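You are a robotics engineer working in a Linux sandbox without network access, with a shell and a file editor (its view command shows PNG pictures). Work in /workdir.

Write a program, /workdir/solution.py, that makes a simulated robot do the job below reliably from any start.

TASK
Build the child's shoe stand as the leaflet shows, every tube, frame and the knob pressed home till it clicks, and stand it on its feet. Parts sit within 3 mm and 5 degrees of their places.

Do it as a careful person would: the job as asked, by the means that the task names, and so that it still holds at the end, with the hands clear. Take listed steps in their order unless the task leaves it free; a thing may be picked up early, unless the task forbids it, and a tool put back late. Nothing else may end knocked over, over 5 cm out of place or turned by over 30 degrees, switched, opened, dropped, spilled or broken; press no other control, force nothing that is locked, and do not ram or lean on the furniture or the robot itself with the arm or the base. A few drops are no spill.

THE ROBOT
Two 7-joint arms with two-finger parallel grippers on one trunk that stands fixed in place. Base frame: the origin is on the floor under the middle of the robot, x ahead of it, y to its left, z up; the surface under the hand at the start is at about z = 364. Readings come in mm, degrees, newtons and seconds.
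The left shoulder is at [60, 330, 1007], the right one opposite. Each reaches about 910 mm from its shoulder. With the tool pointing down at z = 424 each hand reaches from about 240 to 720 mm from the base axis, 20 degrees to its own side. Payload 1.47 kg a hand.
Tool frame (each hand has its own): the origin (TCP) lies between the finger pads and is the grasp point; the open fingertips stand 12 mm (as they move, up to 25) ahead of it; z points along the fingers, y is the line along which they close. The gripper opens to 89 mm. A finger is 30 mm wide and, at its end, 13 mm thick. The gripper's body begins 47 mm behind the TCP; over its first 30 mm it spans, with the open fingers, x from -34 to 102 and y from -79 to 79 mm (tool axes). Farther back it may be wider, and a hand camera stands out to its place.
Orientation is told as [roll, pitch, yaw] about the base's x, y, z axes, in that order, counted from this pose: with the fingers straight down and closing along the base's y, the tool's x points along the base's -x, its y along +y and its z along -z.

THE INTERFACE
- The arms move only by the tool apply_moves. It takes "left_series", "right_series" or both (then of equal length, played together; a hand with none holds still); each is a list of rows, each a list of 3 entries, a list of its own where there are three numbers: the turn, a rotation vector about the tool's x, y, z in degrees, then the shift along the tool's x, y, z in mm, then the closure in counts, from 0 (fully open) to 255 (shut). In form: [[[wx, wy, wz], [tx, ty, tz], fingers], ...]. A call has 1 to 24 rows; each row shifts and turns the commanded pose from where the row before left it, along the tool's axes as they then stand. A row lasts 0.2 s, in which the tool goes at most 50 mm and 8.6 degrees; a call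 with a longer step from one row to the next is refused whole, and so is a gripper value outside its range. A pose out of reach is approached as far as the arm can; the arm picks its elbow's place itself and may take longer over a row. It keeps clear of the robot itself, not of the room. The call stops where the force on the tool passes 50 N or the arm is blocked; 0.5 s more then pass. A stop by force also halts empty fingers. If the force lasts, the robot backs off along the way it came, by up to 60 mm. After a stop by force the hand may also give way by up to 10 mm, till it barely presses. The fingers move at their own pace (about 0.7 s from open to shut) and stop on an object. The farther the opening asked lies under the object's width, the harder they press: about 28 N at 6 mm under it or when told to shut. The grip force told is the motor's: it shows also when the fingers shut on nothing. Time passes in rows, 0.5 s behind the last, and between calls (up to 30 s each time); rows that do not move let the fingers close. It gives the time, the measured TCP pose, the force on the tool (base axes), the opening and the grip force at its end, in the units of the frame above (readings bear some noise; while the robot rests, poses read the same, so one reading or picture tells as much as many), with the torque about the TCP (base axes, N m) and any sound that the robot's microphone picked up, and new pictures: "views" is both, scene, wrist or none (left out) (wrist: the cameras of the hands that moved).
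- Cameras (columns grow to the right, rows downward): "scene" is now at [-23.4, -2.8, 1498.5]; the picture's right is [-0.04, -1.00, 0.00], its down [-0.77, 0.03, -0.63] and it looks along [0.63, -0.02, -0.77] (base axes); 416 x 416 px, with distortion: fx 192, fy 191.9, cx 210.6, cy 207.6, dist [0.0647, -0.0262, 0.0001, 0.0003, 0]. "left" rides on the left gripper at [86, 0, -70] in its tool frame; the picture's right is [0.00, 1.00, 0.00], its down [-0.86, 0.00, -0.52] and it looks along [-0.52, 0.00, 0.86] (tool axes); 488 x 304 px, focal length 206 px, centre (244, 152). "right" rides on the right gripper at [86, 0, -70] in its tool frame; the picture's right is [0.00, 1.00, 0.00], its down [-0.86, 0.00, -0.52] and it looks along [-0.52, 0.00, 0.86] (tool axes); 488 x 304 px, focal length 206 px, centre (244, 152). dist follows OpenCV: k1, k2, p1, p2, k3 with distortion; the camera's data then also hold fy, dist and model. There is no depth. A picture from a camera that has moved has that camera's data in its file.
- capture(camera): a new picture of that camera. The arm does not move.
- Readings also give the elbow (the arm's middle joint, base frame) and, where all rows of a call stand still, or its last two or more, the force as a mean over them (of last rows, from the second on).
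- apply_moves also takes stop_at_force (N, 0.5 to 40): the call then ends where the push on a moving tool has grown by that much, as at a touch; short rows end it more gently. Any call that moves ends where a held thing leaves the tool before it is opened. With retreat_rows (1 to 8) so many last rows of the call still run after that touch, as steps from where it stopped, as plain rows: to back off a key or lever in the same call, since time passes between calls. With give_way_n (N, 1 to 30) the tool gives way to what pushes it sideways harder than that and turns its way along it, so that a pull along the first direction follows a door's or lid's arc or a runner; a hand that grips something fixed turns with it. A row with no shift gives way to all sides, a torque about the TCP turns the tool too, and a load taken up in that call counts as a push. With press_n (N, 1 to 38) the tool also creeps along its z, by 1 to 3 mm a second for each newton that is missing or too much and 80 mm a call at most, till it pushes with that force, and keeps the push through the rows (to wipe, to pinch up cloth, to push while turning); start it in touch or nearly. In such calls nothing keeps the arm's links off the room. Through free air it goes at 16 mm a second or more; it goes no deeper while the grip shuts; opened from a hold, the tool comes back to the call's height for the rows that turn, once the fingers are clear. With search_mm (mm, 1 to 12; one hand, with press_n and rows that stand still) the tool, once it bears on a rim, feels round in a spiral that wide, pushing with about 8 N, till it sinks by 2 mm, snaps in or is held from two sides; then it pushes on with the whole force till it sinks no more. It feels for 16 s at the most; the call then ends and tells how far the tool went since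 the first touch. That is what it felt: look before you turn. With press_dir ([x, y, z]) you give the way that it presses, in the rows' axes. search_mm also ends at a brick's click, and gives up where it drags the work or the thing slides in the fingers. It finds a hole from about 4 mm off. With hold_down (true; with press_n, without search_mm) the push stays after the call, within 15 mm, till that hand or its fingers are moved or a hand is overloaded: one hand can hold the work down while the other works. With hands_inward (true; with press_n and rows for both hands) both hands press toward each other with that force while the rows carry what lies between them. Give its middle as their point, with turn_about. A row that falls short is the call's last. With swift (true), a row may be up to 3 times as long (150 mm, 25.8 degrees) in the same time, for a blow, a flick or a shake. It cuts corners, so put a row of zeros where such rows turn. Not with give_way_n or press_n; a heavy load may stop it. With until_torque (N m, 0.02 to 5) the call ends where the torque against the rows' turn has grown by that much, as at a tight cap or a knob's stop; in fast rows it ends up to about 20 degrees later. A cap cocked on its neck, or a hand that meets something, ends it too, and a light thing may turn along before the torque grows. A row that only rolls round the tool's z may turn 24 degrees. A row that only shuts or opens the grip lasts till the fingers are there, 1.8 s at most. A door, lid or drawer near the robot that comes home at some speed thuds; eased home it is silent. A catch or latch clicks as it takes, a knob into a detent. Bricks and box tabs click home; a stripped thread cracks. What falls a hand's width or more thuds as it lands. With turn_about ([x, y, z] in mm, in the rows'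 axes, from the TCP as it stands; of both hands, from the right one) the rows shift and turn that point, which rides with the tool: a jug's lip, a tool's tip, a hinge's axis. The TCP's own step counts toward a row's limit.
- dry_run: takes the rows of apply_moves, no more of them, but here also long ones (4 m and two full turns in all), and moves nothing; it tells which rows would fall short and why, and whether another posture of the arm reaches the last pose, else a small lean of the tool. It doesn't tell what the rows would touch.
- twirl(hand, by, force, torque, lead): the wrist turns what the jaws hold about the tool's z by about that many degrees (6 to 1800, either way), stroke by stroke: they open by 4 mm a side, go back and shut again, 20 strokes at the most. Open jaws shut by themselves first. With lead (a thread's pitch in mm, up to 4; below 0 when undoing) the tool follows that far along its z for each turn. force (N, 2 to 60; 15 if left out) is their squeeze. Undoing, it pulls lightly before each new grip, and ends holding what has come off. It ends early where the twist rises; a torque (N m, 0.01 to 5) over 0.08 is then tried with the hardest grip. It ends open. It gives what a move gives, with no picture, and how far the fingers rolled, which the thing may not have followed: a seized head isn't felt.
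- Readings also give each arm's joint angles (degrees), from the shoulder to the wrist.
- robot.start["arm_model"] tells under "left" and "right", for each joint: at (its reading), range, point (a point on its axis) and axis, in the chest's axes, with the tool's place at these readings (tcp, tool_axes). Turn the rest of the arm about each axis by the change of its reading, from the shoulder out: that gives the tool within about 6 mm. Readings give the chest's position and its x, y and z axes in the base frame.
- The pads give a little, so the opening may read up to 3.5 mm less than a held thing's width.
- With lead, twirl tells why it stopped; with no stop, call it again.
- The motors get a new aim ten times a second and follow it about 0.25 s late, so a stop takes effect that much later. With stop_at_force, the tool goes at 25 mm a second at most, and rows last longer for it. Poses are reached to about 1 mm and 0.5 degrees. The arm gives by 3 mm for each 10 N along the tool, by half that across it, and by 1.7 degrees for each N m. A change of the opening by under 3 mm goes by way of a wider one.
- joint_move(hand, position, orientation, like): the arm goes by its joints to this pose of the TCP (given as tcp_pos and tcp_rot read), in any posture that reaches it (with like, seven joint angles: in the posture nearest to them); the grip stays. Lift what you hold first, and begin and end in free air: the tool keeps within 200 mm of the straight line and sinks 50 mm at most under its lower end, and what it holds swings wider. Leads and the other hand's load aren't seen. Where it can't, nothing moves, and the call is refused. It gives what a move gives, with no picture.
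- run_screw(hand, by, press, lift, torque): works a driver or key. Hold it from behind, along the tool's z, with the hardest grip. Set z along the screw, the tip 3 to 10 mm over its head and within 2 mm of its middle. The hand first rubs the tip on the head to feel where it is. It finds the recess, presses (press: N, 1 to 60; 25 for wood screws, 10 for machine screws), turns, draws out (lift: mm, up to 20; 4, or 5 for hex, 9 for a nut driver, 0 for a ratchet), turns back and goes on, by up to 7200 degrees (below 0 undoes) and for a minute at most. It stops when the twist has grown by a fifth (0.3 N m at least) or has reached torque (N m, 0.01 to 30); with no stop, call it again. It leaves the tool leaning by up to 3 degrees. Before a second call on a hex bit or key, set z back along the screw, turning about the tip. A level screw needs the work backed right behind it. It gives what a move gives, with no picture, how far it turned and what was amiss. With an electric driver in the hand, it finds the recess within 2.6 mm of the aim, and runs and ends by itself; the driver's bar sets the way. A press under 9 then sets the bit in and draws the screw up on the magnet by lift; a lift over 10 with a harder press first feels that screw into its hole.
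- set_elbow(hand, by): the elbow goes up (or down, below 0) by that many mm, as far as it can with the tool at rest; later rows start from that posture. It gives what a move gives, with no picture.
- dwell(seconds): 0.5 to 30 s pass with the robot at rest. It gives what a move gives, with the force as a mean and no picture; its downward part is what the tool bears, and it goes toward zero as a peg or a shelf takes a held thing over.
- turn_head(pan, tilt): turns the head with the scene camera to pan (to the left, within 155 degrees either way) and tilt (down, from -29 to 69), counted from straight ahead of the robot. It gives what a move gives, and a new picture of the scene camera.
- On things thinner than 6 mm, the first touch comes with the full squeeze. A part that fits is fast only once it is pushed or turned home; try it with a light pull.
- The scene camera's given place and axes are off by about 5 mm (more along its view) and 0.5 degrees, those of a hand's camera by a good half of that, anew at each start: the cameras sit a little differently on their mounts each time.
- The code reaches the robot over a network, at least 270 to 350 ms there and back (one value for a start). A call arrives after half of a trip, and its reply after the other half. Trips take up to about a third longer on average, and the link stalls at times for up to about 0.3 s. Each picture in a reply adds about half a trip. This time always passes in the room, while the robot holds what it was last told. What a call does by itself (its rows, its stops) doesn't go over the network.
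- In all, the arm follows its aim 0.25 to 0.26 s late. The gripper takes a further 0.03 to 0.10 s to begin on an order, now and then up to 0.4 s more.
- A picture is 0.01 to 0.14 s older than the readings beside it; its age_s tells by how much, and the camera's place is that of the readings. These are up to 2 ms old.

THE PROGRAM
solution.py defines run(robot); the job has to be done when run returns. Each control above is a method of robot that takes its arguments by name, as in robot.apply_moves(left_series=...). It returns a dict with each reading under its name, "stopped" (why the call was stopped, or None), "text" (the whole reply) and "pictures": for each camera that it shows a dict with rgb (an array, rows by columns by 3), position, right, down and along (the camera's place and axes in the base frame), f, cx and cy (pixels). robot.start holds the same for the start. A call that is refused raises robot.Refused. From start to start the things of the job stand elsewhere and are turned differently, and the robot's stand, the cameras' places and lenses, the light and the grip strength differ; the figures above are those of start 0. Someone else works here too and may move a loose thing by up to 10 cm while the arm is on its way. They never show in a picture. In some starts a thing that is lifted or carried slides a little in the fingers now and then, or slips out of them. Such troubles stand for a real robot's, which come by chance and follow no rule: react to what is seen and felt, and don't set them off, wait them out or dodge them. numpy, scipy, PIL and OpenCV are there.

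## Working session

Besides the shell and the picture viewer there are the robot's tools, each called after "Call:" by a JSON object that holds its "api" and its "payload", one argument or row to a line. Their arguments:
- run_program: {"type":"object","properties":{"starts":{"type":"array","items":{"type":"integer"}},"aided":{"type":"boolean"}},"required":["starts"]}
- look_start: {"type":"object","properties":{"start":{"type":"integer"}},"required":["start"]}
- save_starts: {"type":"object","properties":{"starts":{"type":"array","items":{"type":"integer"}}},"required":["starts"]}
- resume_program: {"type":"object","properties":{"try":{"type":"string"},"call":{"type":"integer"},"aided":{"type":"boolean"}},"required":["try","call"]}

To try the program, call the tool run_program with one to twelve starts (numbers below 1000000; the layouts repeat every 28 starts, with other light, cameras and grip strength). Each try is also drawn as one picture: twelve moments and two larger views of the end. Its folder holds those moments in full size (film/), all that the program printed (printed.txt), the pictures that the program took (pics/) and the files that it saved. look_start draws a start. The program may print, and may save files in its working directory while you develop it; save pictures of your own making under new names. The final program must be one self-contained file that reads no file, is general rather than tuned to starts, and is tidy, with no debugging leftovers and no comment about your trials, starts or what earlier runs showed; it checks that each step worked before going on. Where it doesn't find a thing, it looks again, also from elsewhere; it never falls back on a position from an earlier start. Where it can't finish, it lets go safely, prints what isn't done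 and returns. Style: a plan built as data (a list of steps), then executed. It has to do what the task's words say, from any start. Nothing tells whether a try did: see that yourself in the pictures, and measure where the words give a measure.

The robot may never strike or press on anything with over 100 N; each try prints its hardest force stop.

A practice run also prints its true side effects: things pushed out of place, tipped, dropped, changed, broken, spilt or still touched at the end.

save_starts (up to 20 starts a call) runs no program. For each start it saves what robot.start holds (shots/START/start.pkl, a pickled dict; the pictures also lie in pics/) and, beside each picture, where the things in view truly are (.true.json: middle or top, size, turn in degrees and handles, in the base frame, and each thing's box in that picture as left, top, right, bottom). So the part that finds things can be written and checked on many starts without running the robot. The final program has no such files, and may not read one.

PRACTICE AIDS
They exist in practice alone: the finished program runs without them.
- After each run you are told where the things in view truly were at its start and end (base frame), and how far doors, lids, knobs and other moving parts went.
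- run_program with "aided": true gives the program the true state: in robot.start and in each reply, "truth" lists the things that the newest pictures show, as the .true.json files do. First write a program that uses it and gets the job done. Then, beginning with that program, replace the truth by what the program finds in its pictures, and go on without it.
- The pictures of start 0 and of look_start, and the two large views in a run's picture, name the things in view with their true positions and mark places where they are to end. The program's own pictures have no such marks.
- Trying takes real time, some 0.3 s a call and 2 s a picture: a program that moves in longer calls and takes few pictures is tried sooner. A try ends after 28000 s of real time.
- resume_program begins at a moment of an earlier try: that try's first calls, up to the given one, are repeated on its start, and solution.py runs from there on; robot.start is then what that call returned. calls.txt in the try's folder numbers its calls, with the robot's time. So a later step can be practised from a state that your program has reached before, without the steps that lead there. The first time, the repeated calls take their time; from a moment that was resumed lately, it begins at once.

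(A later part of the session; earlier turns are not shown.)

```bash
cd /workdir; cat src/d_plan.py src/e_arm.py
```

```text
# ------------------------------------------------------------------ reach and room

SHOULDER = {"left": np.array([60.0, 330.0, 1007.0]), "right": np.array([60.0, -330.0, 1007.0])}
SIDE = {"left": 1, "right": -1}
WRIST_BACK, WRIST_OFFSET, WRIST_REACH = 247.0, 76.0, 638.0
UPPER_ARM, FOREARM = 298.0, 351.0
FINGER_TIP, FINGER_HALF = 24.5, 15.0


def outward(hand, place):
    """The direction from a shoulder to a place, seen from above."""
    return heading(np.asarray(place)[:2] - SHOULDER[hand][:2])


def facing(hand, tool):
    """How far the tool is turned from facing straight away from its shoulder."""
    return wrap(heading(tool[:3, 1]) + 90 - outward(hand, tool[:3, 3]))


def spare_reach(hand, tool):
    """How much farther the arm could stretch; below zero where the pose is not reached."""
    axis = tool[:3, 2]
    span = SHOULDER[hand] - (tool[:3, 3] - WRIST_BACK * axis)
    along = span @ axis
    spare = WRIST_REACH - np.hypot(along, norm(span - along * axis) - WRIST_OFFSET)
    return float(min(spare, 3 * (140 - abs(facing(hand, tool)))))


def hand_balls(opening):
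    """The gripper and wrist as balls (x, y, z, radius) in the tool frame."""
    half = opening / 2
    balls = [(0, 0, -82, 36), (0, 0, -125, 45), (0, 0, -170, 48), (0, 0, -215, 50), (0, 0, -250, 50),
             (84, 0, -76, 26), (50, 0, -85, 25)]
    for s in (1, -1):
        balls += [(x, s * (half + 5), z, 7) for x in (-9, 9) for z in (17, 2, -13)]
        balls += [(0, s * (half + 14), -30, 16), (0, s * (half / 2 + 36), -58, 20), (0, s * 26, -85, 34)]
    return np.array(balls, float)


def frame_balls(colour):
    balls = [(*(np.array(a) + t * (np.array(b) - np.array(a))), 8, 8)
             for a, b in BARS for t in np.linspace(0.02, 0.98, 12)]
    balls += [(*s, z, 13) for s in SOCKETS for z in {13, max(13, BOSS_HEIGHT[colour] - 12)}]
    return np.array(balls, float)


def tube_balls(name):
    return np.array([[0, 0, z, TUBE_WIDTH[name] / 2] for z in np.linspace(6, TUBE_LENGTH - 6, 12)])


def part_balls(name):
    if name == "knob":
        return np.array([[0, 0, 15, 15.0]])
    return tube_balls(name) if name in TUBE_WIDTH else frame_balls(name)


def box(pose, size):
    """A box that stands on the origin of the pose."""
    return pose @ rigid(None, [0, 0, size[2] / 2]), np.array(size, float) / 2


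def frame_boxes(colour, pose):
    boxes = [box(pose @ flat(*(np.add(a, b) / 2), 0, heading(np.subtract(b, a))),
                 (norm(np.subtract(b, a)), BAR, BAR_HEIGHT[colour])) for a, b in BARS]
    return boxes + [box(pose @ flat(*s, 0, 0), (25, 25, BOSS_HEIGHT[colour])) for s in SOCKETS]


def box_corners(item):
    return apply(item[0], item[1] * np.array(list(itertools.product((1, -1), repeat=3))))


def arm_balls(hand, tools):
    """The middles of balls along the wrist and the forearm, with the elbow up."""
    axes = tools[:, :3, 2]
    back = tools[:, :3, 3] - WRIST_BACK * axes
    wrist = back + WRIST_OFFSET * unit(across(SHOULDER[hand] - back, axes))
    span = wrist - SHOULDER[hand]
    length = np.minimum(np.linalg.norm(span, axis=1, keepdims=True), UPPER_ARM + FOREARM - 1)
    along = (UPPER_ARM ** 2 - FOREARM ** 2 + length ** 2) / (2 * length)
    elbow = SHOULDER[hand] + along * unit(span) \
        + 0.8 * np.sqrt(np.maximum(UPPER_ARM ** 2 - along ** 2, 0)) * unit(across(np.array([0, 0, 1.0]), unit(span)))
    return np.vstack([wrist + share * (elbow - wrist) for share in (0, 0.15, 0.3, 0.45, 0.6)])


def room(poses, balls, boxes, hand=None):
    """The least gap (40 at most) between the boxes and the balls, taken through the poses by that hand."""
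    poses = np.array(poses)
    middles = (poses[:, None, :3, :3] @ balls[None, :, :3, None])[..., 0] + poses[:, None, :3, 3]
    middles, radii = middles.reshape(-1, 3), np.tile(balls[:, 3], len(poses))
    if hand:
        arm = arm_balls(hand, poses)
        middles, radii = np.vstack([middles, arm]), np.r_[radii, np.full(len(arm), 66.0)]
    least = 40.0
    for pose, half in boxes:
        near = abs(middles[:, 2] - pose[2, 3]) < abs(pose[2, :3]) @ half + radii + least
        if near.any():
            out = abs((middles[near] - pose[:3, 3]) @ pose[:3, :3]) - half
            distance = np.sqrt((np.maximum(out, 0) ** 2).sum(1)) + np.minimum(out.max(1), 0)
            least = min(least, float((distance - radii[near]).min()))
    return least


def bar_grasp(place, direction, tilt, clearance=2.0):
    """The tool, in a frame's axes, with its fingertips astride a bar and just off the table."""
    t = np.radians(tilt)
    ahead = FINGER_TIP * np.sin(t) - FINGER_HALF * np.cos(t) * min(tilt / 35, 1)
    along = np.array([np.cos(np.radians(direction)), np.sin(np.radians(direction))])
    return tool_at([*(np.array(place) - ahead * along),
                    FINGER_TIP * np.cos(t) + FINGER_HALF * np.sin(t) + clearance], direction, tilt)


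def frame_grasps():
    """(cost, tool in the frame's axes); those near the frame's middle cost least."""
    roof = heading([110 - KNEE, -RAIL])
    bars = [(0, (35, 0), 90), (14, (-80, 0), 90), (18, (-15, RAIL), 0), (18, (-15, -RAIL), 0),
            (22, (88, 43), roof), (22, (88, -43), -roof)]
    return [(cost + abs(tilt - 22) * 0.35, bar_grasp(place, direction + back, tilt))
            for cost, place, direction in bars for back in (0, 180) for tilt in range(0, 60, 5)]


FRAME_GRASPS = frame_grasps()
BAR_OPENING, FRAME_HOVER = 32.0, 22.0
LYING_PLAY = 14.0       # how much wider than a lying tube the fingers are set


def carry_ways(hand, start, hover):
    """Ways for a frame from where it lies to just over its place, the simplest first."""
    high = hover[2, 3] - start[2, 3]
    for lift in (50, 170):
        up = shifted(start, z=lift)
        if lift > high:
            yield [start, up, shifted(hover, z=lift - high), hover]
            yield [start, up, flat(*hover[:2, 3], up[2, 3], yaw_of(start)), shifted(hover, z=lift - high), hover]
    for aside, x in itertools.product((SIDE[hand] * 230, SIDE[hand] * 290, SIDE[hand] * 360, -SIDE[hand] * 250), (0, -70, 60)):
        via = shifted(hover, x=x, y=aside, z=max(10, 75 - high))
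        over = shifted(hover, z=max(0, 75 - high))
        for lift in (75, 130, 35):
            up = shifted(start, z=lift)
            yield [start, up, via, over, hover]
            yield [start, up, flat(*via[:2, 3], max(up[2, 3], start[2, 3] + 75), yaw_of(start)), via, over, hover]


def plan_carry(colour, start, goal, boxes, worst=np.inf):
    """The best (hand, grasp, way of the frame) to take a frame to just over its goal, or None."""
    hover = shifted(goal, z=FRAME_HOVER)
    balls, body = hand_balls(BAR_OPENING), frame_balls(colour)
    choices = []
    for hand, (cost, grasp) in itertools.product(SIDE, FRAME_GRASPS):
        spare = min(spare_reach(hand, pose @ grasp) for pose in (start, shifted(start, z=60), goal, shifted(hover, z=20)))
        cost += 0.5 * max(0, 25 - spare)
        if spare > 0 and cost < worst:
            choices.append((cost, hand, grasp))
    ways = {hand: [[way, None, None] for way in carry_ways(hand, start, hover)] for hand in SIDE}
    for _, hand, grasp in sorted(choices, key=lambda item: item[0]):
        if room([shifted(pose, z=z) @ grasp for pose in (start, goal) for z in (0, 30, 60)], balls, boxes, hand) < 3:
            continue
        for entry in ways[hand]:
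            way, steps, free = entry
            if free is False or any(spare_reach(hand, pose @ grasp) < 0 for pose in way):
                continue
            if free is None:
                steps = entry[1] = between(way[1:], 25, 8)
                free = entry[2] = (room(between([shifted(start, z=32), way[1]], 15, 8), body, boxes) > 2
                                   and room(steps, body, boxes) > 8)
            if free and all(spare_reach(hand, pose @ grasp) >= 0 for pose in steps) \
                    and room([pose @ grasp for pose in steps], balls, boxes, hand) > 10:
                return hand, grasp, way
    return None


def plan_pickup(name, pose, table, boxes):
    """(hand, tool, the tube's pose, whether it can go into a socket so) for a lying tube, or None."""
    choices = []
    for end in (pose, pose @ rigid(turn([180, 0, 0]), [0, 0, TUBE_LENGTH])):
        direction, lean = heading(end[:3, 2]), lean_of(end)
        end = flat(*end[:3, 3], direction) @ rigid(turn([0, lean, 0]))
        for hand, along, tilt in itertools.product(SIDE, range(15, 130, 10), (0, 15, 30, 45, 55)):
            x, y, z = apply(end, [0, 0, along])
            tool = shifted(bar_grasp((x, y), direction, tilt, max(2, z - table - 10)), z=table)
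            spare = min(spare_reach(hand, tool), spare_reach(hand, shifted(tool, z=60)))
            ready = abs(lean - 90) < 0.1 and tilt == 0 and along > 70
            if spare > 5:
                cost = 100 * (not ready) + 0.4 * tilt + 0.2 * abs(along - (105 if ready else 70)) \
                    + 0.1 * abs(facing(hand, tool)) + 0.03 * abs(y - SHOULDER[hand][1]) + max(0, 30 - spare)
                choices.append((cost, hand, tool, end, ready))
    balls = hand_balls(TUBE_WIDTH[name] + LYING_PLAY)
    for _, hand, tool, end, ready in sorted(choices, key=lambda item: item[0]):
        if room([shifted(tool, z=z) for z in (0, 20, 40, 60)], balls, boxes, hand) > 2:
            return hand, tool, end, ready
    return None


def least_tilt(hand, places, azimuth=None, spare=25, tilts=range(25, 65, 5)):
    """The most upright tilt of the tool with which the hand reaches all the places."""
    for tilt in tilts:
        if all(spare_reach(hand, tool_at(place, outward(hand, place) if azimuth is None else azimuth, tilt)) > spare
               for place in places):
            return tilt
    return None


def find_way(hand, start, goal, balls, boxes):
    """Tool poses from start to goal, over or round whatever stands between."""
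    ways = []
    sideways = [(0, 0), (0, 140 * SIDE[hand]), (0, 240 * SIDE[hand]), (0, -140 * SIDE[hand]), (-140, 0)]
    for rise, (x, y), end in itertools.product((0, 40, 80, 130, 190, 250, 320), sideways, (0, 1)):
        top = min(start[2, 3], goal[2, 3]) + rise
        a, b = (shifted(pose, z=max(0, top - pose[2, 3])) for pose in (start, goal))
        vias = [shifted((a, b)[end], x, y, max(a[2, 3], b[2, 3]) - (a, b)[end][2, 3])] if x or y else []
        if abs(facing(hand, a) - facing(hand, b)) > 120:       # the wrist must turn by way of its middle
            place = vias[0][:3, 3] if vias else (a[:3, 3] + b[:3, 3]) / 2
            half = (facing(hand, a) + facing(hand, b)) / 2 + outward(hand, place) - heading(a[:3, 1]) - 90
            vias = [rigid(turn([0, 0, half]) @ a[:3, :3], place)]
        if vias or not end:
            way = [start, a, *vias, b, goal]
            ways.append((sum(gap(p, q)[0] for p, q in zip(way, way[1:])) + 3 * abs(x), way))
    tight = min(12, room([start, goal], balls, boxes, hand)) - 1.5
    short = min(0, spare_reach(hand, start), spare_reach(hand, goal)) - 1
    best = min(0, tight), None
    for _, way in sorted(ways, key=lambda item: item[0]):
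        over = [way[1]] + between(way[1:-1], 20, 8)
        legs = between(way[:2], 20, 8) + between(way[-2:], 20, 8)
        if all(spare_reach(hand, pose) > short for pose in over) and room(legs, balls, boxes, hand) > tight:
            free = room(over, balls, boxes, hand)
            if free > 12:
                return way[1:]
            best = max(best, (free, way[1:]), key=lambda item: item[0])
    if best[1] is None:
        raise Trouble(f"the {hand} hand has no free way")
    return best[1]


def carried(balls, pose):
    """Balls given in a part's axes, in the axes of the tool that holds it at this pose."""
    return np.c_[apply(pose, balls[:, :3]), balls[:, 3]]


STAND_LIFT = 30.0


def raising_way(base, end):
    """Poses of the blue frame as the stand is tipped over its feet, lifted, and brought upright over its place."""
    feet = apply(base, [FOOT, 0, 0])
    way = []
    for angle in np.linspace(0, 90, 19):
        share = np.interp(angle, [20, 85], [0, 1])
        place = feet + share * (end[:3, 3] - feet) + [0, 0, np.interp(angle, [30, 52], [0, STAND_LIFT])]
        way.append(rigid(blend(base, end, share)[:3, :3] @ turn([0, -angle, 0]), place) @ rigid(None, [-FOOT, 0, 0]))
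    return way


# ------------------------------------------------------------------ the robot

SHUT = 255


def closure_for(opening):
    return int(np.interp(opening, [0, 36.8, 53.8, 89], [SHUT, 150, 100, 0]))


def opening_at(closure):
    return float(np.interp(closure, [0, 100, 150, SHUT], [89, 53.8, 36.8, 0]))


class Link:
    """Passes calls to the robot and keeps its latest readings and what it heard."""

    def __init__(self, robot):
        self.robot = robot
        self.state = dict(robot.start)
        self.sounds = []

    def call(self, name, **arguments):
        try:
            reply = getattr(self.robot, name)(**arguments)
        except self.robot.Refused as refusal:
            raise Trouble(f"{name} was refused: {refusal}") from refusal
        self.state.update(reply)
        for line in reply["text"].splitlines():
            if line.startswith("heard"):
                self.sounds.append(line.partition(":")[2].strip())
        return reply

    def snaps(self):
        return sum(sound.count("snap") + sound.count("click") for sound in self.sounds)


class Load:
    """What a hand holds: its width between the pads, its pose in the tool frame, and the opening that frees it."""

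    def __init__(self, name, width, pose, opening):
        self.name, self.width, self.pose, self.opening = name, width, pose, opening


class Arm:
    def __init__(self, link, name):
        self.link, self.name, self.side = link, name, SIDE[name]
        self.eye = Eye()
        self.offset = np.zeros(3)       # the camera's data place the tool better than the readings
        self.closure = 0
        self.aim = self.pose
        self.rest = tool_at([470, self.side * 480, 1100], self.side * 20, 20)
        self.load = None

    def reading(self, what):
        return self.link.state[f"{self.name}_{what}"]

    @property
    def pose(self):
        rotation = Rotation.from_euler("xyz", self.reading("tcp_rot"), degrees=True).as_matrix()
        return rigid(rotation @ TOOL_ZERO, np.array(self.reading("tcp_pos")) + self.offset)

    @property
    def force(self):
        return np.array(self.reading("force"), float)

    @property
    def opening(self):
        return float(self.reading("opening"))

    @property
    def twist(self):
        """How far the arm is wound out of the upright plane through its shoulder."""
        return float(abs(np.array(self.reading("joint angles"))[2::2]).max())

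    @property
    def strained(self):
        return self.twist > 130 or (not self.load and self.reading("joint angles")[5] < 0)

    @property
    def holds(self):
        return self.load is not None and -4.5 < self.opening - self.load.width < 4.5

    @property
    def balls(self):
        balls = hand_balls(max(self.opening, opening_at(self.closure)))
        return np.vstack([balls, carried(part_balls(self.load.name), self.load.pose)]) if self.load else balls

    def rows(self, poses):
        steps = [inv(a) @ b for a, b in zip([self.aim] + poses, poses)]
        return [[turn_of(step).round(4).tolist(), step[:3, 3].round(3).tolist(), self.closure] for step in steps]

    def move(self, *targets, step=40.0, angle=7.5, rest=0, **options):
        """Goes through the poses. Returns why it was stopped, or None."""
        way = between([self.aim, *targets], step, angle)
        way += [way[-1]] * rest
        for first in range(0, len(way), 24):
            part = way[first:first + 24]
            reply = self.link.call("apply_moves", **{f"{self.name}_series": self.rows(part)}, **options)
            self.aim = part[-1]
            if reply["stopped"]:
                self.aim = self.pose
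                return str(reply["stopped"])
        return None

    def go(self, *targets, **options):
        """A move through free air."""
        stopped = self.move(*targets, **options)
        self.aim = self.pose
        distance, turned = gap(self.pose, targets[-1])
        if self.load and not self.holds:
            raise Trouble(f"{NAMES[self.load.name]} slipped from the fingers")
        if stopped or distance > 12 or turned > 5:
            raise Trouble(f"the {self.name} arm did not get there ({stopped or 'out of reach'})")

    def settle(self, target, within=0.9):
        """Goes to a pose nearby and works off what is left."""
        for _ in range(3):
            distance, turned = gap(self.pose, target)
            if distance < within and turned < 0.4:
                break
            self.aim = self.pose
            self.go(target, step=20)

    def press(self, depth, force, step=3):
        """Goes straight down till it meets this force. Returns whether it did."""
        return self.move(shifted(self.aim, z=-depth), step=step, stop_at_force=force) is not None

    def can_follow(self, *targets):
        reply = self.link.call("dry_run", **{f"{self.name}_series": self.rows(list(targets))})
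        return "fall short" not in reply["text"]

    def grip(self, closure):
        self.closure = closure
        self.move(self.aim)

    def release(self, rise, straight_up=True):
        """Opens the fingers and takes them up, or back along their own line."""
        self.grip(closure_for(self.load.opening))
        self.load = None
        self.move(shifted(self.aim, z=rise) if straight_up else self.aim @ rigid(None, [0, 0, -rise]), step=25)
        self.aim = self.pose

    def look(self):
        picture = self.link.call("capture", camera=self.name)["pictures"][self.name]
        view = View(picture, self.eye, self.opening)
        change = view.tool[:3, 3] - self.pose[:3, 3]
        if norm(self.offset + change) < 4:
            self.offset = self.offset + change
            self.aim = shifted(self.aim, *change)
        return view

    def swing(self, target):
        """Goes by the joints, into the posture with the elbow up."""
        angles = Rotation.from_matrix(target[:3, :3] @ TOOL_ZERO).as_euler("xyz", degrees=True)
        base = -self.side * outward(self.name, target[:3, 3])
        self.link.call("joint_move", hand=self.name, position=(target[:3, 3] - self.offset).tolist(),
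                       orientation=angles.tolist(), like=[base, 0, 0, 100, 0, 70, 0])
        self.aim = self.pose
```

```bash
cd /workdir; cat src/f_bench.py
```

```text
# ------------------------------------------------------------------ what is on the table

FRAMES = ("blue", "white", "red")
HOLES = (-2 * HOLE_PITCH, -HOLE_PITCH, 0.0, HOLE_PITCH, 2 * HOLE_PITCH)
ENOUGH = {"blue": 60, "white": 50, "red": 60, "left": 50, "right": 50, "knob": 12, "shelf": 40, "handrail": 40}


def kind(name):
    """The boards are named after the hand on whose side they lie."""
    return "board" if name in SIDE else name


class Bench:
    """Where the things are, as last seen."""

    def __init__(self):
        self.z = TABLE_GUESS
        self.near = self.far = self.sides = self.leaflet = None
        self.poses = {}
        self.stock = {board: dict.fromkeys(HOLES, "shelf") for board in SIDE}
        self.built = []
        self.astray = {}        # things that may lie anyhow, and about where
        self.filled = {colour: set() for colour in FRAMES}

    def seat(self, name, place):
        """The pose of a tube's lower end in a board's hole or a frame's socket."""
        if name in SIDE:
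            return self.poses[name] @ flat(place, HOLE_ROW, HOLE_FLOOR, 90)
        return self.poses[name] @ flat(*SOCKETS[place], BOSS_HEIGHT[name] - SOCKET_DEPTH, 0)

    @staticmethod
    def middle(name, pose):
        return apply(pose, [0, 0, TUBE_LENGTH / 2 if name in TUBE_WIDTH else 0])

    def boxes_of(self, name):
        pose = self.poses[name]
        if name == "knob":
            return [box(pose, (KNOB_WIDTH, KNOB_WIDTH, KNOB_HEIGHT))]
        if name in TUBE_WIDTH:
            return [box(pose, (TUBE_WIDTH[name], TUBE_WIDTH[name], TUBE_LENGTH))]
        if name in SIDE:
            return [box(pose, (240, 120, BOARD_HEIGHT))] + [
                box(self.seat(name, place), (16, 16, TUBE_LENGTH)) for place in self.stock[name]]
        return frame_boxes(name, pose) + [
            box(self.seat(name, socket), (16, 16, TUBE_LENGTH)) for socket in self.filled[name]]

    def things(self, without=()):
        return [item for name in self.poses if name not in without for item in self.boxes_of(name)]

    def boxes(self, without=()):
        """All that a hand or its load must keep clear of, but for the table top."""
        if self.leaflet is None:
            return self.things(without)
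        foot = rigid(turn([0, 20, 0]), [self.far, np.mean(self.leaflet), self.z])
        return self.things(without) + [box(foot @ flat(20, 0, 0, 0), (40, np.ptp(self.leaflet), 300))]

    def table(self):
        return box(flat(self.near + 400, np.mean(self.sides), self.z - 30, 0), (800, np.ptp(self.sides), 30))

    def on_table(self, points, margin=0):
        x, y = np.asarray(points)[..., 0], np.asarray(points)[..., 1]
        return bool(((x > self.near + margin) & (y > self.sides[0] + margin) & (y < self.sides[1] - margin)).all())

    def fit(self, views, name, pose=None, freedom=None, **options):
        pose = self.poses[name] if pose is None else pose
        blockers = [box_corners(item) for item in self.things([] if name in (*SIDE, *self.built) else [name])]
        if name in self.built and lean_of(pose) > 20:
            blockers = []
        blockers = [corners for corners in blockers if corners[:, 2].max() > pose[2, 3] + 35]
        freedom = freedom or (ROUND if name == "knob" else FLAT)
        return Fit(views, kind(name), pose, freedom, blockers, **options)

    def levels(self, name):
        """The heights at which a thing may rest."""
        if name in self.built:
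            return [self.z + LEVEL[name]]
        if name == "knob":
            return [self.z + BOARD_HEIGHT, self.z]
        if name not in self.astray:
            return [self.z]
        if name in TUBE_WIDTH:
            tops = [LEVEL[colour] + BOSS_HEIGHT[colour] - 5 for colour in self.built[1:]]
        else:
            tops = [LEVEL[name] + 8] * bool(self.built)
        return [self.z + height for height in (5, BOARD_HEIGHT, *tops)]

    def guesses(self, view, name, around=None, reach=0):
        """Rough poses of a thing in a view, near a place or anywhere on the table, the best first."""
        area = (self.near - 10, self.far + 80, *self.sides) if around is None else (
            around[0] - reach, around[0] + reach, around[1] - reach, around[1] + reach)
        blockers = []
        if name in TUBE_WIDTH:
            alike = [item for other in ("white", "knob") if other in self.poses for item in self.boxes_of(other)]
            tall = [item for item in self.boxes([name]) if item[1][2] > 50]
            floor = box(flat(self.near - 200, np.mean(self.sides), self.z, 0), (400, 1400, 0))
            blockers = [box_corners(item) for item in (*alike, *tall, floor)]
        poses = []
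        for _, pose in sorted((found for z in self.levels(name) for found in search(view, kind(name), z, area, 3, blockers)),
                              key=lambda found: -found[0]):
            if name in SIDE and abs(wrap(yaw_of(pose) - yaw_of(self.poses[name]))) > 90:
                pose = pose @ flat(0, 0, 0, 180)
            if self.plausible(name, pose):
                poses.append(pose)
        return poses

    def plausible(self, name, pose):
        if name == "knob":
            over = any((abs(apply(inv(self.poses[board]), pose[:3, 3])[:2]) < [120, 60]).all() for board in SIDE)
            return over == (pose[2, 3] > self.z + 10) and all(
                room([pose], np.array([[0, 0, 0, 1.0]]), frame_boxes(colour, flat(*self.poses[colour][:2, 3], pose[2, 3] - 5, yaw_of(self.poses[colour])))) > 8
                for colour in FRAMES if colour in self.poses and colour not in self.built)
        return name not in SIDE or all(gap(pose, self.poses[other])[0] > 100 for other in SIDE if other != name)

    def spot(self, view, name, around, reach):
        """Searches one view for a thing that rests level; returns its best fit, or None."""
        fits = [self.fit([view], name, pose) for pose in self.guesses(view, name, around, reach)]
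        fits = [fit for fit in fits if fit.good(ENOUGH[name] * 1.5, 0.65)]
        return max(fits, key=lambda fit: fit.count * fit.share, default=None)

    def spot_slanted(self, views, name, around):
        """Searches several views for a thing that may lie at a slant; returns its best fit, or None."""
        def best(poses):
            fits = [self.fit(views, name, pose, FREE, spans=(12, 9, 7, 5, 3, 2)) for pose in poses]
            fits = [fit for fit in fits if name not in TUBE_WIDTH or (
                abs(lean_of(fit.pose) - 90) < 35 and room([fit.pose], tube_balls(name), [*self.boxes([name]), self.table()]) > -6)]
            return max(fits, key=lambda fit: fit.count * fit.share, default=None)

        fit = best([pose for view in views for pose in self.guesses(view, name, around, 130)[:4]])
        if fit and name in TUBE_WIDTH:
            fit = best([fit.pose @ flat(0, 0, along, 0) for along in (0, -15, 15, -35, 35, -60, 60)])
        log('     slanted', fit and (fit.count, fit.share, six(fit.pose)))  # DEV
        if not fit or not fit.good(ENOUGH[name] * 3, 0.62 if name in TUBE_WIDTH else 0.5):
            return None
        level = self.resting(name, fit.pose)
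        if abs(apply(fit.pose, part_balls(name)[:, :3]) - apply(level, part_balls(name)[:, :3])).max() < 4:
            fit.pose = level
        return fit

    def resting(self, name, pose):
        """The pose of a thing that has come to rest level on the table under this pose."""
        if name in TUBE_WIDTH and lean_of(pose) > 45:
            return flat(*self.middle(name, pose)[:2], self.z, heading(pose[:3, 2])) @ SHAPES[name].lying
        return flat(*pose[:2, 3], self.z, yaw_of(pose))

    def update(self, view, name):
        """Corrects a thing's pose from a view; returns whether the view shows it."""
        fit = self.fit([view], name)
        log('   see', name, fit.count, fit.share, six(inv(self.poses[name]) @ fit.pose)[[0, 1, 5]])  # DEV
        if name in self.built and fit.good(25, 0.8):
            self.move(name, fit.pose)
            return True
        if not fit.good(ENOUGH[name], 0.7):
            other = self.spot(view, name, self.poses[name][:3, 3], 130)
            if other and other.count > 1.15 * fit.count:
                fit = other
                log('   spotted', name, fit.count, fit.share, six(inv(self.poses[name]) @ fit.pose)[[0, 1, 5]])  # DEV
        if fit.good(ENOUGH[name]):
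            self.move(name, fit.pose)
        return fit.good(ENOUGH[name])

    def piece(self, name):
        """The parts that are in one piece with this one."""
        return self.built if name in self.built else [name]

    def move(self, name, pose):
        for other in set(self.piece(name)) - {name}:
            self.poses[other] = pose @ inv(self.poses[name]) @ self.poses[other]
        self.poses[name] = pose

    def calibrate(self, views):
        """Finds how a hand's camera sits on its mount, and with it where the things in its views lie."""
        eye = views[0].eye
        for spans in ((9, 6, 4), (3, 2)):
            seen = {}
            for name in (*FRAMES, *SIDE):
                fits = [fit for fit in (self.fit([view], name, spans=spans) for view in views) if fit.good(80, 0.5)]
                fits = [fit for fit in fits if gap(fit.pose, fits[0].pose)[0] < 15]
                if len(fits) > 1:
                    seen[name] = fits
            if len(seen) < 2:
                raise Trouble("too little was seen to calibrate a hand's camera")

            def poses(x):
                return [fits[0].pose @ flat(x[6 + 3 * i], x[7 + 3 * i], 0, x[8 + 3 * i])
                        for i, fits in enumerate(seen.values())]

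            def errors(x):
                return np.concatenate([trace.errors(pose, trace.view.camera @ nudge(x[:6]))
                                       for pose, fits in zip(poses(x), seen.values())
                                       for fit in fits for trace in fit.traces])

            x = solve(errors, [3, 3, 3, 0.4, 0.4, 0.4] + [10, 10, 5] * len(seen))
            log('calib', six(eye.error @ nudge(x[:6])), float(np.median(abs(errors(x)))), {k: len(v) for k, v in seen.items()})  # DEV
            eye.error = eye.error @ nudge(x[:6])
            self.poses.update(zip(seen, poses(x)))

    def read_stock(self, views, board):
        """Finds the black handrail, which tells along which side of the board the tubes stand."""
        def brightness(choice):
            pose = self.poses[board] @ flat(0, 0, 0, choice[0]) @ flat(choice[1], HOLE_ROW, 0, 0)
            line = apply(pose, [[0, 0, z] for z in range(60, 141, 8)])
            values = []
            for view in views:
                pixels = view.project(line)
                shown = view.inside(pixels) & (view.sample(view.hidden(), pixels) < 0.5)
                values += list(view.sample(view.map("grey"), pixels)[shown])
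            return np.mean(values) if len(values) > 5 else np.inf

        half_turn, place = min(itertools.product((0, 180), HOLES), key=brightness)
        log('stock', board, half_turn, place, np.array([brightness(c) for c in itertools.product((0, 180), HOLES)]))  # DEV
        self.poses[board] = self.poses[board] @ flat(0, 0, 0, half_turn)
        self.stock[board] = {**dict.fromkeys(HOLES, "shelf"), place: "handrail"}

    def choose_site(self):
        """The blue frame's place: apex toward the robot, near the table's edge, clear of all else."""
        body, boxes = frame_balls("blue"), self.boxes(["blue"])
        middle = (self.poses["left"][1, 3] + self.poses["right"][1, 3]) / 2
        best = np.inf, None
        for x, y, yaw in itertools.product((0, 10, 20, 35), range(-90, 91, 10), (180, 172, 188)):
            pose = flat(self.near + 135 + x, middle + y, self.z, yaw)
            free = room([pose], body, boxes)
            cost = 3 * max(0, 22 - free) + 0.3 * x + 0.1 * abs(y) + 0.15 * abs(middle + y) + 0.8 * abs(yaw - 180)
            if free > 3 and cost < best[0]:
                best = cost, pose
        if best[1] is None:
            raise Trouble("there is no room to build")
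        return best[1]

    def free_places(self, name, close_to):
        """Where else a part could rest on the table, the nearest places first."""
        body, boxes = part_balls(name), self.boxes([name])
        middle = self.middle(name, close_to)
        attitude = shifted(self.resting(name, close_to), -middle[0], -middle[1])
        places = itertools.product(np.arange(self.near + 60, self.far - 20, 30),
                                   np.arange(self.sides[0] + 60, self.sides[1] - 60, 40), range(-180, 180, 30))
        for x, y, turned in sorted(places, key=lambda p: norm(p[:2] - middle[:2]) + 1.2 * abs(p[2])):
            pose = flat(x, y, 0, turned) @ attitude
            if self.on_table(apply(pose, body[:, :3]), 10 if name in FRAMES else 45) and room([pose], body, boxes) > 10:
                yield pose

    def standing_place(self):
        """Where the blue frame's feet go when the stand is raised, so that all its feet are clear."""
        base = self.poses["blue"]
        feet = np.array([[-w, v, 10, 10] for w in range(0, int(STAND_LENGTH) + 1, 15) for v in (-RAIL, 0, RAIL)], float)
        boxes = self.boxes(self.built)
        x = self.near + np.clip((self.far - self.near - STAND_LENGTH) / 2 - 15, 25, 50)
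        places = [flat(x, base[1, 3] + y, self.z, yaw) for y in range(-100, 101, 10) for yaw in (180, 172, 188)]
        return min(places, key=lambda pose: 3 * max(0, 20 - room([pose], feet, boxes))
                   + 0.1 * abs(pose[1, 3] - base[1, 3]) + 0.3 * abs(wrap(yaw_of(pose) - yaw_of(base))))
```

```bash
cd /workdir; sed -n 1,330p src/g_job.py
```

```text
# ------------------------------------------------------------------ the job

TUBE_GRIP = TUBE_LENGTH - 14        # where a tube is held, from its lower end
TUBE_OPENING, LEANING_OPENING, KNOB_OPENING, RAIL_OPENING = 44.0, 60.0, 55.0, 50.0
KNOB_GRIP = 24.0
GOOD_GRASP = 34.0


def tube_for(socket):
    return "handrail" if socket == APEX else "shelf"


class Job:
    def __init__(self, robot):
        self.link = Link(robot)
        self.arms = {name: Arm(self.link, name) for name in SIDE}
        self.bench = Bench()
        self.last_hole = None

    # ---------------------------------------------------------- moving about

    def way(self, arm, goal):
        bench = self.bench
        boxes = bench.boxes(bench.piece(arm.load.name) if arm.load else ()) + ([bench.table()] if bench.sides else [])
        return find_way(arm.name, arm.aim, goal, arm.balls, boxes)

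    def travel(self, arm, goal, **options):
        """Takes a hand and its load to a pose, after the other hand has made way."""
        for other in self.arms.values():
            if other is not arm:
                self.park(other)
        way = self.way(arm, goal)
        if gap(arm.pose, goal)[0] > 60 and ((arm.strained and not arm.load) or not arm.can_follow(*way)):
            log('  unwind', arm.name, arm.reading("joint angles"), self.link.state['text'][:300])  # DEV
            self.park(arm)
            way = self.way(arm, goal)
        arm.go(*way, **options)

    def park(self, arm):
        """Takes a hand aside and unwinds its arm."""
        if gap(arm.pose, arm.rest)[0] > 10:
            try:
                arm.go(*self.way(arm, arm.rest), step=48, angle=8.4)
            except Trouble as error:  # DEV
                log('  park trouble', error, arm.reading("joint angles"))  # DEV
                arm.move(shifted(arm.aim, x=-40, z=max(40, 1180 - arm.aim[2, 3])))  # DEV
                arm.swing(arm.rest)  # DEV
            except Trouble:
                arm.move(shifted(arm.aim, x=-40, z=max(40, 1180 - arm.aim[2, 3])))
                arm.swing(arm.rest)
        if arm.strained or (arm.twist > 45 and not arm.load):
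            with contextlib.suppress(Trouble):
                arm.swing(arm.rest)

    def holder(self, name):
        return next((arm for arm in self.arms.values() if arm.holds and arm.load.name == name), None)

    # ---------------------------------------------------------- looking

    def look(self, arm):
        view = arm.look()
        if arm.holds and arm.load.name in self.bench.poses:
            self.bench.move(arm.load.name, arm.pose @ arm.load.pose)
        return view

    def overview(self, x=375, azimuth=0, tilt=52):
        """A view of the whole table, from the nearer empty hand held high."""
        arm = min(self.arms.values(), key=lambda arm: (arm.load is not None, abs(arm.pose[1, 3])))
        self.travel(arm, tool_at([x, arm.side * 50, 1290], azimuth, tilt), step=48, angle=8.4)
        view = arm.look()
        with contextlib.suppress(Trouble):
            arm.swing(arm.rest)
        return view

    def rough_layout(self, view):
        found = {colour: search(view, colour, self.bench.z)[0] for colour in FRAMES}
        boards = sorted(search(view, "board", self.bench.z, count=2), key=lambda item: -item[1][1, 3])
        found.update(zip(SIDE, boards))
        if len(found) < 5 or min(score for score, _ in found.values()) < 0.06:
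            return None
        return {name: pose for name, (_, pose) in found.items()}

    def survey(self):
        bench = self.bench
        for arm in self.arms.values():
            arm.swing(arm.rest)
        for elsewhere in ((), (450, 10, 50), (420, -10, 60)):
            scene = self.overview(*elsewhere)
            rough = self.rough_layout(scene)
            if rough:
                break
        else:
            raise Trouble("the frames and the boards were not all found")
        bench.poses = dict(rough)
        middle = (rough["left"][:3, 3] + rough["right"][:3, 3]) / 2
        all_views = []
        for arm in sorted(self.arms.values(), key=lambda arm: arm.eye is not scene.eye):
            views = []
            for x, y, distance, azimuth, tilt in ((70, 190, 400, 0, 31), (30, 60, 340, -85, 28),
                                                  (30, 150, 340, 55, 25), (80, 130, 380, -20, 55)):
                self.travel(arm, tool_looking(middle + [x, arm.side * y, 0], distance, arm.side * azimuth, tilt),
                            step=48, angle=8.4)
                views.append(arm.look())
            self.park(arm)
            for name, pose in bench.poses.items():
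                if arm.side * (pose[1, 3] - middle[1]) > -100:
                    fit = bench.spot(views[0], name, pose[:3, 3], 130)
                    bench.poses[name] = fit.pose if fit else pose
            bench.calibrate(views)
            bench.read_stock(views, arm.name)
            all_views += views
        bench.near, bench.far, bench.sides, bench.leaflet = table_limits(
            scene, bench.z, middle[1], [box_corners(item) for item in bench.things()])
        self.note_knob(all_views)
        log({k: np.round(six(v)[[0, 1, 2, 5]], 1).tolist() for k, v in bench.poses.items()}, bench.near, bench.far, bench.sides, bench.leaflet)  # DEV

    def note_knob(self, views):
        """Looks for the knob on the boards; it counts as found where two views agree."""
        bench = self.bench
        fits = [bench.spot(view, "knob", bench.poses[board][:3, 3], 135) for view in views for board in SIDE]
        poses = [fit.pose for fit in fits if fit]
        agreed = [pose for pose in poses if sum(gap(pose, other)[0] < 5 for other in poses) > 1]
        log('knobs', [np.round(p[:3, 3]).tolist() for p in poses])  # DEV
        if agreed or poses:
            bench.poses["knob"] = (agreed or poses)[0]

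    def places_for(self, name):
        """Where to look for a thing: where it was, where it seems to be from above, then all over the table."""
        bench = self.bench
        last = bench.middle(name, bench.poses[name]) if name in bench.poses else bench.astray.get(name)
        if last is not None:
            yield last
        if name not in TUBE_WIDTH:
            for pose in bench.guesses(self.overview(), name)[:3]:
                yield pose[:3, 3]
        sweep = [np.array([x, y, bench.z]) for y in np.linspace(bench.sides[0] + 130, bench.sides[1] - 130, 5)
                 for x in (bench.near + 100, bench.far - 120)]
        yield from sorted(sweep, key=lambda place: 0 if last is None else norm(place - last))

    def views_of(self, place, name):
        """Views of a place from up to three sides."""
        arm = next((arm for arm in self.arms.values() if arm.load), self.arms["left" if place[1] > 0 else "right"])
        for turned, tilts in ((0, (35, 45, 55, 65)), (45, (60, 50, 40, 70)), (-55, (60, 50, 40))):
            azimuth = outward(arm.name, place) + arm.side * turned
            tools = [tool_looking(place, distance, azimuth, tilt) for distance in (290, 350, 420) for tilt in tilts]
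            tool = next((tool for tool in tools if spare_reach(arm.name, tool) > 10
                         and room([tool], arm.balls, self.bench.boxes([name]), arm.name) > 25), None)
            if tool is not None:
                self.travel(arm, tool)
                yield self.look(arm)

    def find(self, name):
        """Looks for a thing that is not where it was."""
        bench = self.bench
        for place in self.places_for(name):
            views = self.views_of(place, name)
            if name in bench.astray and name != "knob":
                fit = bench.spot_slanted(list(views), name, place)
            else:
                fit = next(filter(None, (bench.spot(view, name, place, 220) for view in itertools.islice(views, 2))), None)
            log('  find', name, place, fit and (six(fit.pose), fit.count, fit.share))  # DEV
            if fit:
                return bench.move(name, fit.pose)
        raise Missing(f"{NAMES[name]} was not found")

    def approach(self, name, choose):
        """Brings a hand to where choose() wants it, looks, and goes on till the thing stays put."""
        bench, sure = self.bench, False
        if name not in bench.poses:
            self.find(name)
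        for _ in range(5):
            arm, hover, choice = choose()
            before = bench.poses[name]
            self.travel(arm, hover)
            shown = bench.update(self.look(arm), name)
            if not shown and not sure:
                self.find(name)
            distance, turned = gap(before, bench.poses[name])
            if (shown or sure) and distance < 12 and turned < 5:
                return arm, choice
            sure = distance < 5 and turned < 2
        raise Trouble(f"{NAMES[name]} did not stay in place")

    def review(self):
        """Checks from above that no frame or board has been moved, and finds those that have."""
        bench, view = self.bench, self.overview()
        for name in [name for name in (*FRAMES, *SIDE) if name not in (*bench.built, *bench.astray)]:
            x, y = bench.poses[name][:2, 3]
            there = search(view, kind(name), bench.z, (x - 12, x + 12, y - 12, y + 12))[0][0]
            best, pose = search(view, kind(name), bench.z, (x - 130, x + 130, y - 130, y + 130))[0]
            log('  review', name, there, best, gap(pose, bench.poses[name])[0])  # DEV
            if best > 1.3 * there:
                if name in SIDE and abs(wrap(yaw_of(pose) - yaw_of(bench.poses[name]))) > 90:
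                    pose = pose @ flat(0, 0, 0, 180)
                bench.poses[name] = pose
                self.find(name)

    # ---------------------------------------------------------- taking and pressing home

    def take(self, arm, tool, name, width, pose):
        """Comes straight down on a part that lies at this pose, and grips it."""
        high = arm.pose[2, 3] - tool[2, 3]
        arm.settle(shifted(tool, z=high), within=1.0)
        if arm.press(high, 4, step=5) and arm.pose[2, 3] > tool[2, 3] + 4:
            arm.go(shifted(arm.aim, z=50))
            raise NoHold(f"something was in the way of the {arm.name} hand")
        opening = opening_at(arm.closure)
        arm.grip(SHUT)
        arm.load = Load(name, width, inv(arm.pose) @ pose, opening)
        log('  took', name, arm.opening, six(inv(tool) @ arm.pose))  # DEV
        if not arm.holds:
            arm.release(60)
            raise NoHold(f"the {arm.name} hand did not get hold of {NAMES[name]}")
        arm.load.pose[1, 3] -= (inv(arm.pose) @ tool)[1, 3]

    def press_home(self, arm, home, clear, forces):
        """Lowers the load, from so far over its home, till it clicks. Returns whether it did."""
        tool, heard = home @ inv(arm.load.pose), self.link.snaps()

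        def high():
            return arm.pose[2, 3] - tool[2, 3]

        def ended():
            return self.link.snaps() > heard or not arm.holds or high() < -8

        def press(force):
            arm.press(high() + 4 + force, force)
            log('  press', force, arm.pose[:3, 3] - tool[:3, 3], arm.force, arm.opening, self.link.snaps() - heard)  # DEV

        arm.settle(shifted(tool, z=clear))
        for force in forces:
            press(force)
            if not ended() and high() > 7:      # it stands on a rim
                arm.move(arm.aim, rest=2, press_n=12, search_mm=7, press_dir=(-arm.aim[2, :3]).tolist())
                arm.aim = arm.pose
                log('  search', arm.pose[:3, 3] - tool[:3, 3], arm.force, self.link.snaps() - heard, self.link.state['text'][-90:].replace('\n', ' '))  # DEV
            if ended() or high() > 7:
                break
        else:                                   # it is in, but cocked: it rights itself if let go for a moment
            arm.grip(closure_for(arm.load.width + 10))
            arm.move(shifted(tool, z=high()), step=5)
            arm.grip(SHUT)
            log('  regrip', arm.opening)  # DEV
            if not ended():
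                press(forces[-1])
        if self.link.snaps() == heard:
            arm.go(shifted(arm.pose, z=clear + 5 - high()), step=15)
        return self.link.snaps() > heard

    # ---------------------------------------------------------- frames

    def plan_frame(self, colour, goal):
        """A hand, a grasp and a way for a frame: to its goal, or else to where it can be gripped better."""
        bench = self.bench
        start, boxes = bench.poses[colour], bench.boxes([colour])
        for worst in (GOOD_GRASP, np.inf):
            plan = plan_carry(colour, start, goal, boxes, worst)
            if plan:
                return plan, goal
            for place in itertools.islice(bench.free_places(colour, start), 60):
                plan = plan_carry(colour, place, goal, boxes, worst - 2) and plan_carry(colour, start, place, boxes)
                if plan:
                    return plan, place
        raise Trouble(f"no way was found for {NAMES[colour]}")

    def see_load(self, arm):
        """Corrects how a frame lies in the fingers; returns the view."""
        view, name = arm.look(), arm.load.name
        fit = self.bench.fit([view], name, arm.pose @ arm.load.pose, FREE)
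        if not fit.good(90, 0.7):
            slides = [rigid(turn([0, angle, 0]), [x, 0, 0]) for angle in range(-25, 26, 5) for x in (-10, 0, 10)]
            fit = max([fit] + [self.bench.fit([view], name, arm.pose @ slide @ arm.load.pose, FREE) for slide in slides],
                      key=lambda fit: fit.count * fit.share)
        log('  in hand', six(inv(arm.pose) @ fit.pose @ inv(arm.load.pose)), fit.count, fit.share, arm.opening)  # DEV
        if not arm.holds or not fit.good(60, 0.5):
            raise Trouble(f"{NAMES[name]} is not as it should be in the fingers")
        arm.load.pose = inv(arm.pose) @ fit.pose
        self.bench.move(name, fit.pose)
        return view

    def carry_frame(self, colour, goal):
        """Takes a frame to just over its goal, laying it down on the way if need be."""
        bench = self.bench

        def choose():
            (hand, grasp, way), end = self.plan_frame(colour, goal)
            log('  plan', hand, grasp[:3, 3], heading(grasp[:3, 1]) + 90, np.degrees(np.arccos(-grasp[2, 2])), len(way), six(end))  # DEV
            self.arms[hand].closure = closure_for(BAR_OPENING)
            return self.arms[hand], shifted(bench.poses[colour], z=45) @ grasp, (grasp, way, end)

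        for _ in range(3):
            arm, (grasp, way, end) = self.approach(colour, choose)
            pose = bench.poses[colour]
            self.take(arm, pose @ grasp, colour, BAR, pose)
            way = [shifted(pose, z=way[1][2, 3] - way[0][2, 3])] + way[2:]
            arm.go(way[0] @ inv(arm.load.pose), step=20)
            self.see_load(arm)
            arm.go(*[step @ inv(arm.load.pose) for step in between(way, 30, 7)], step=50, angle=8)
            if end is goal:
                return arm
            self.lay_down(arm, end)
        raise Trouble(f"{NAMES[colour]} could not be brought to its place")

    def lay_down(self, arm, pose):
        """Lays the frame that hovers over this place on the table."""
        colour = arm.load.name
        self.see_load(arm)
        arm.go(shifted(pose, z=10) @ inv(arm.load.pose))
        arm.press(16, 3)
        self.bench.poses[colour] = pose
        arm.release(70)
        if not self.bench.update(arm.look(), colour):
            self.find(colour)

    def lay_base(self):
        bench = self.bench
        site = bench.choose_site()
        self.lay_down(self.carry_frame("blue", site), site)
        if gap(bench.poses["blue"], site)[0] > 20:
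            raise Trouble("the blue frame is not where it should lie")
        bench.built.append("blue")

    def fit_frame(self, colour):
        bench, below = self.bench, self.bench.built[-1]
        self.review()
        arm = self.carry_frame(colour, shifted(bench.poses["blue"], z=LEVEL[colour]))

        def home():
```

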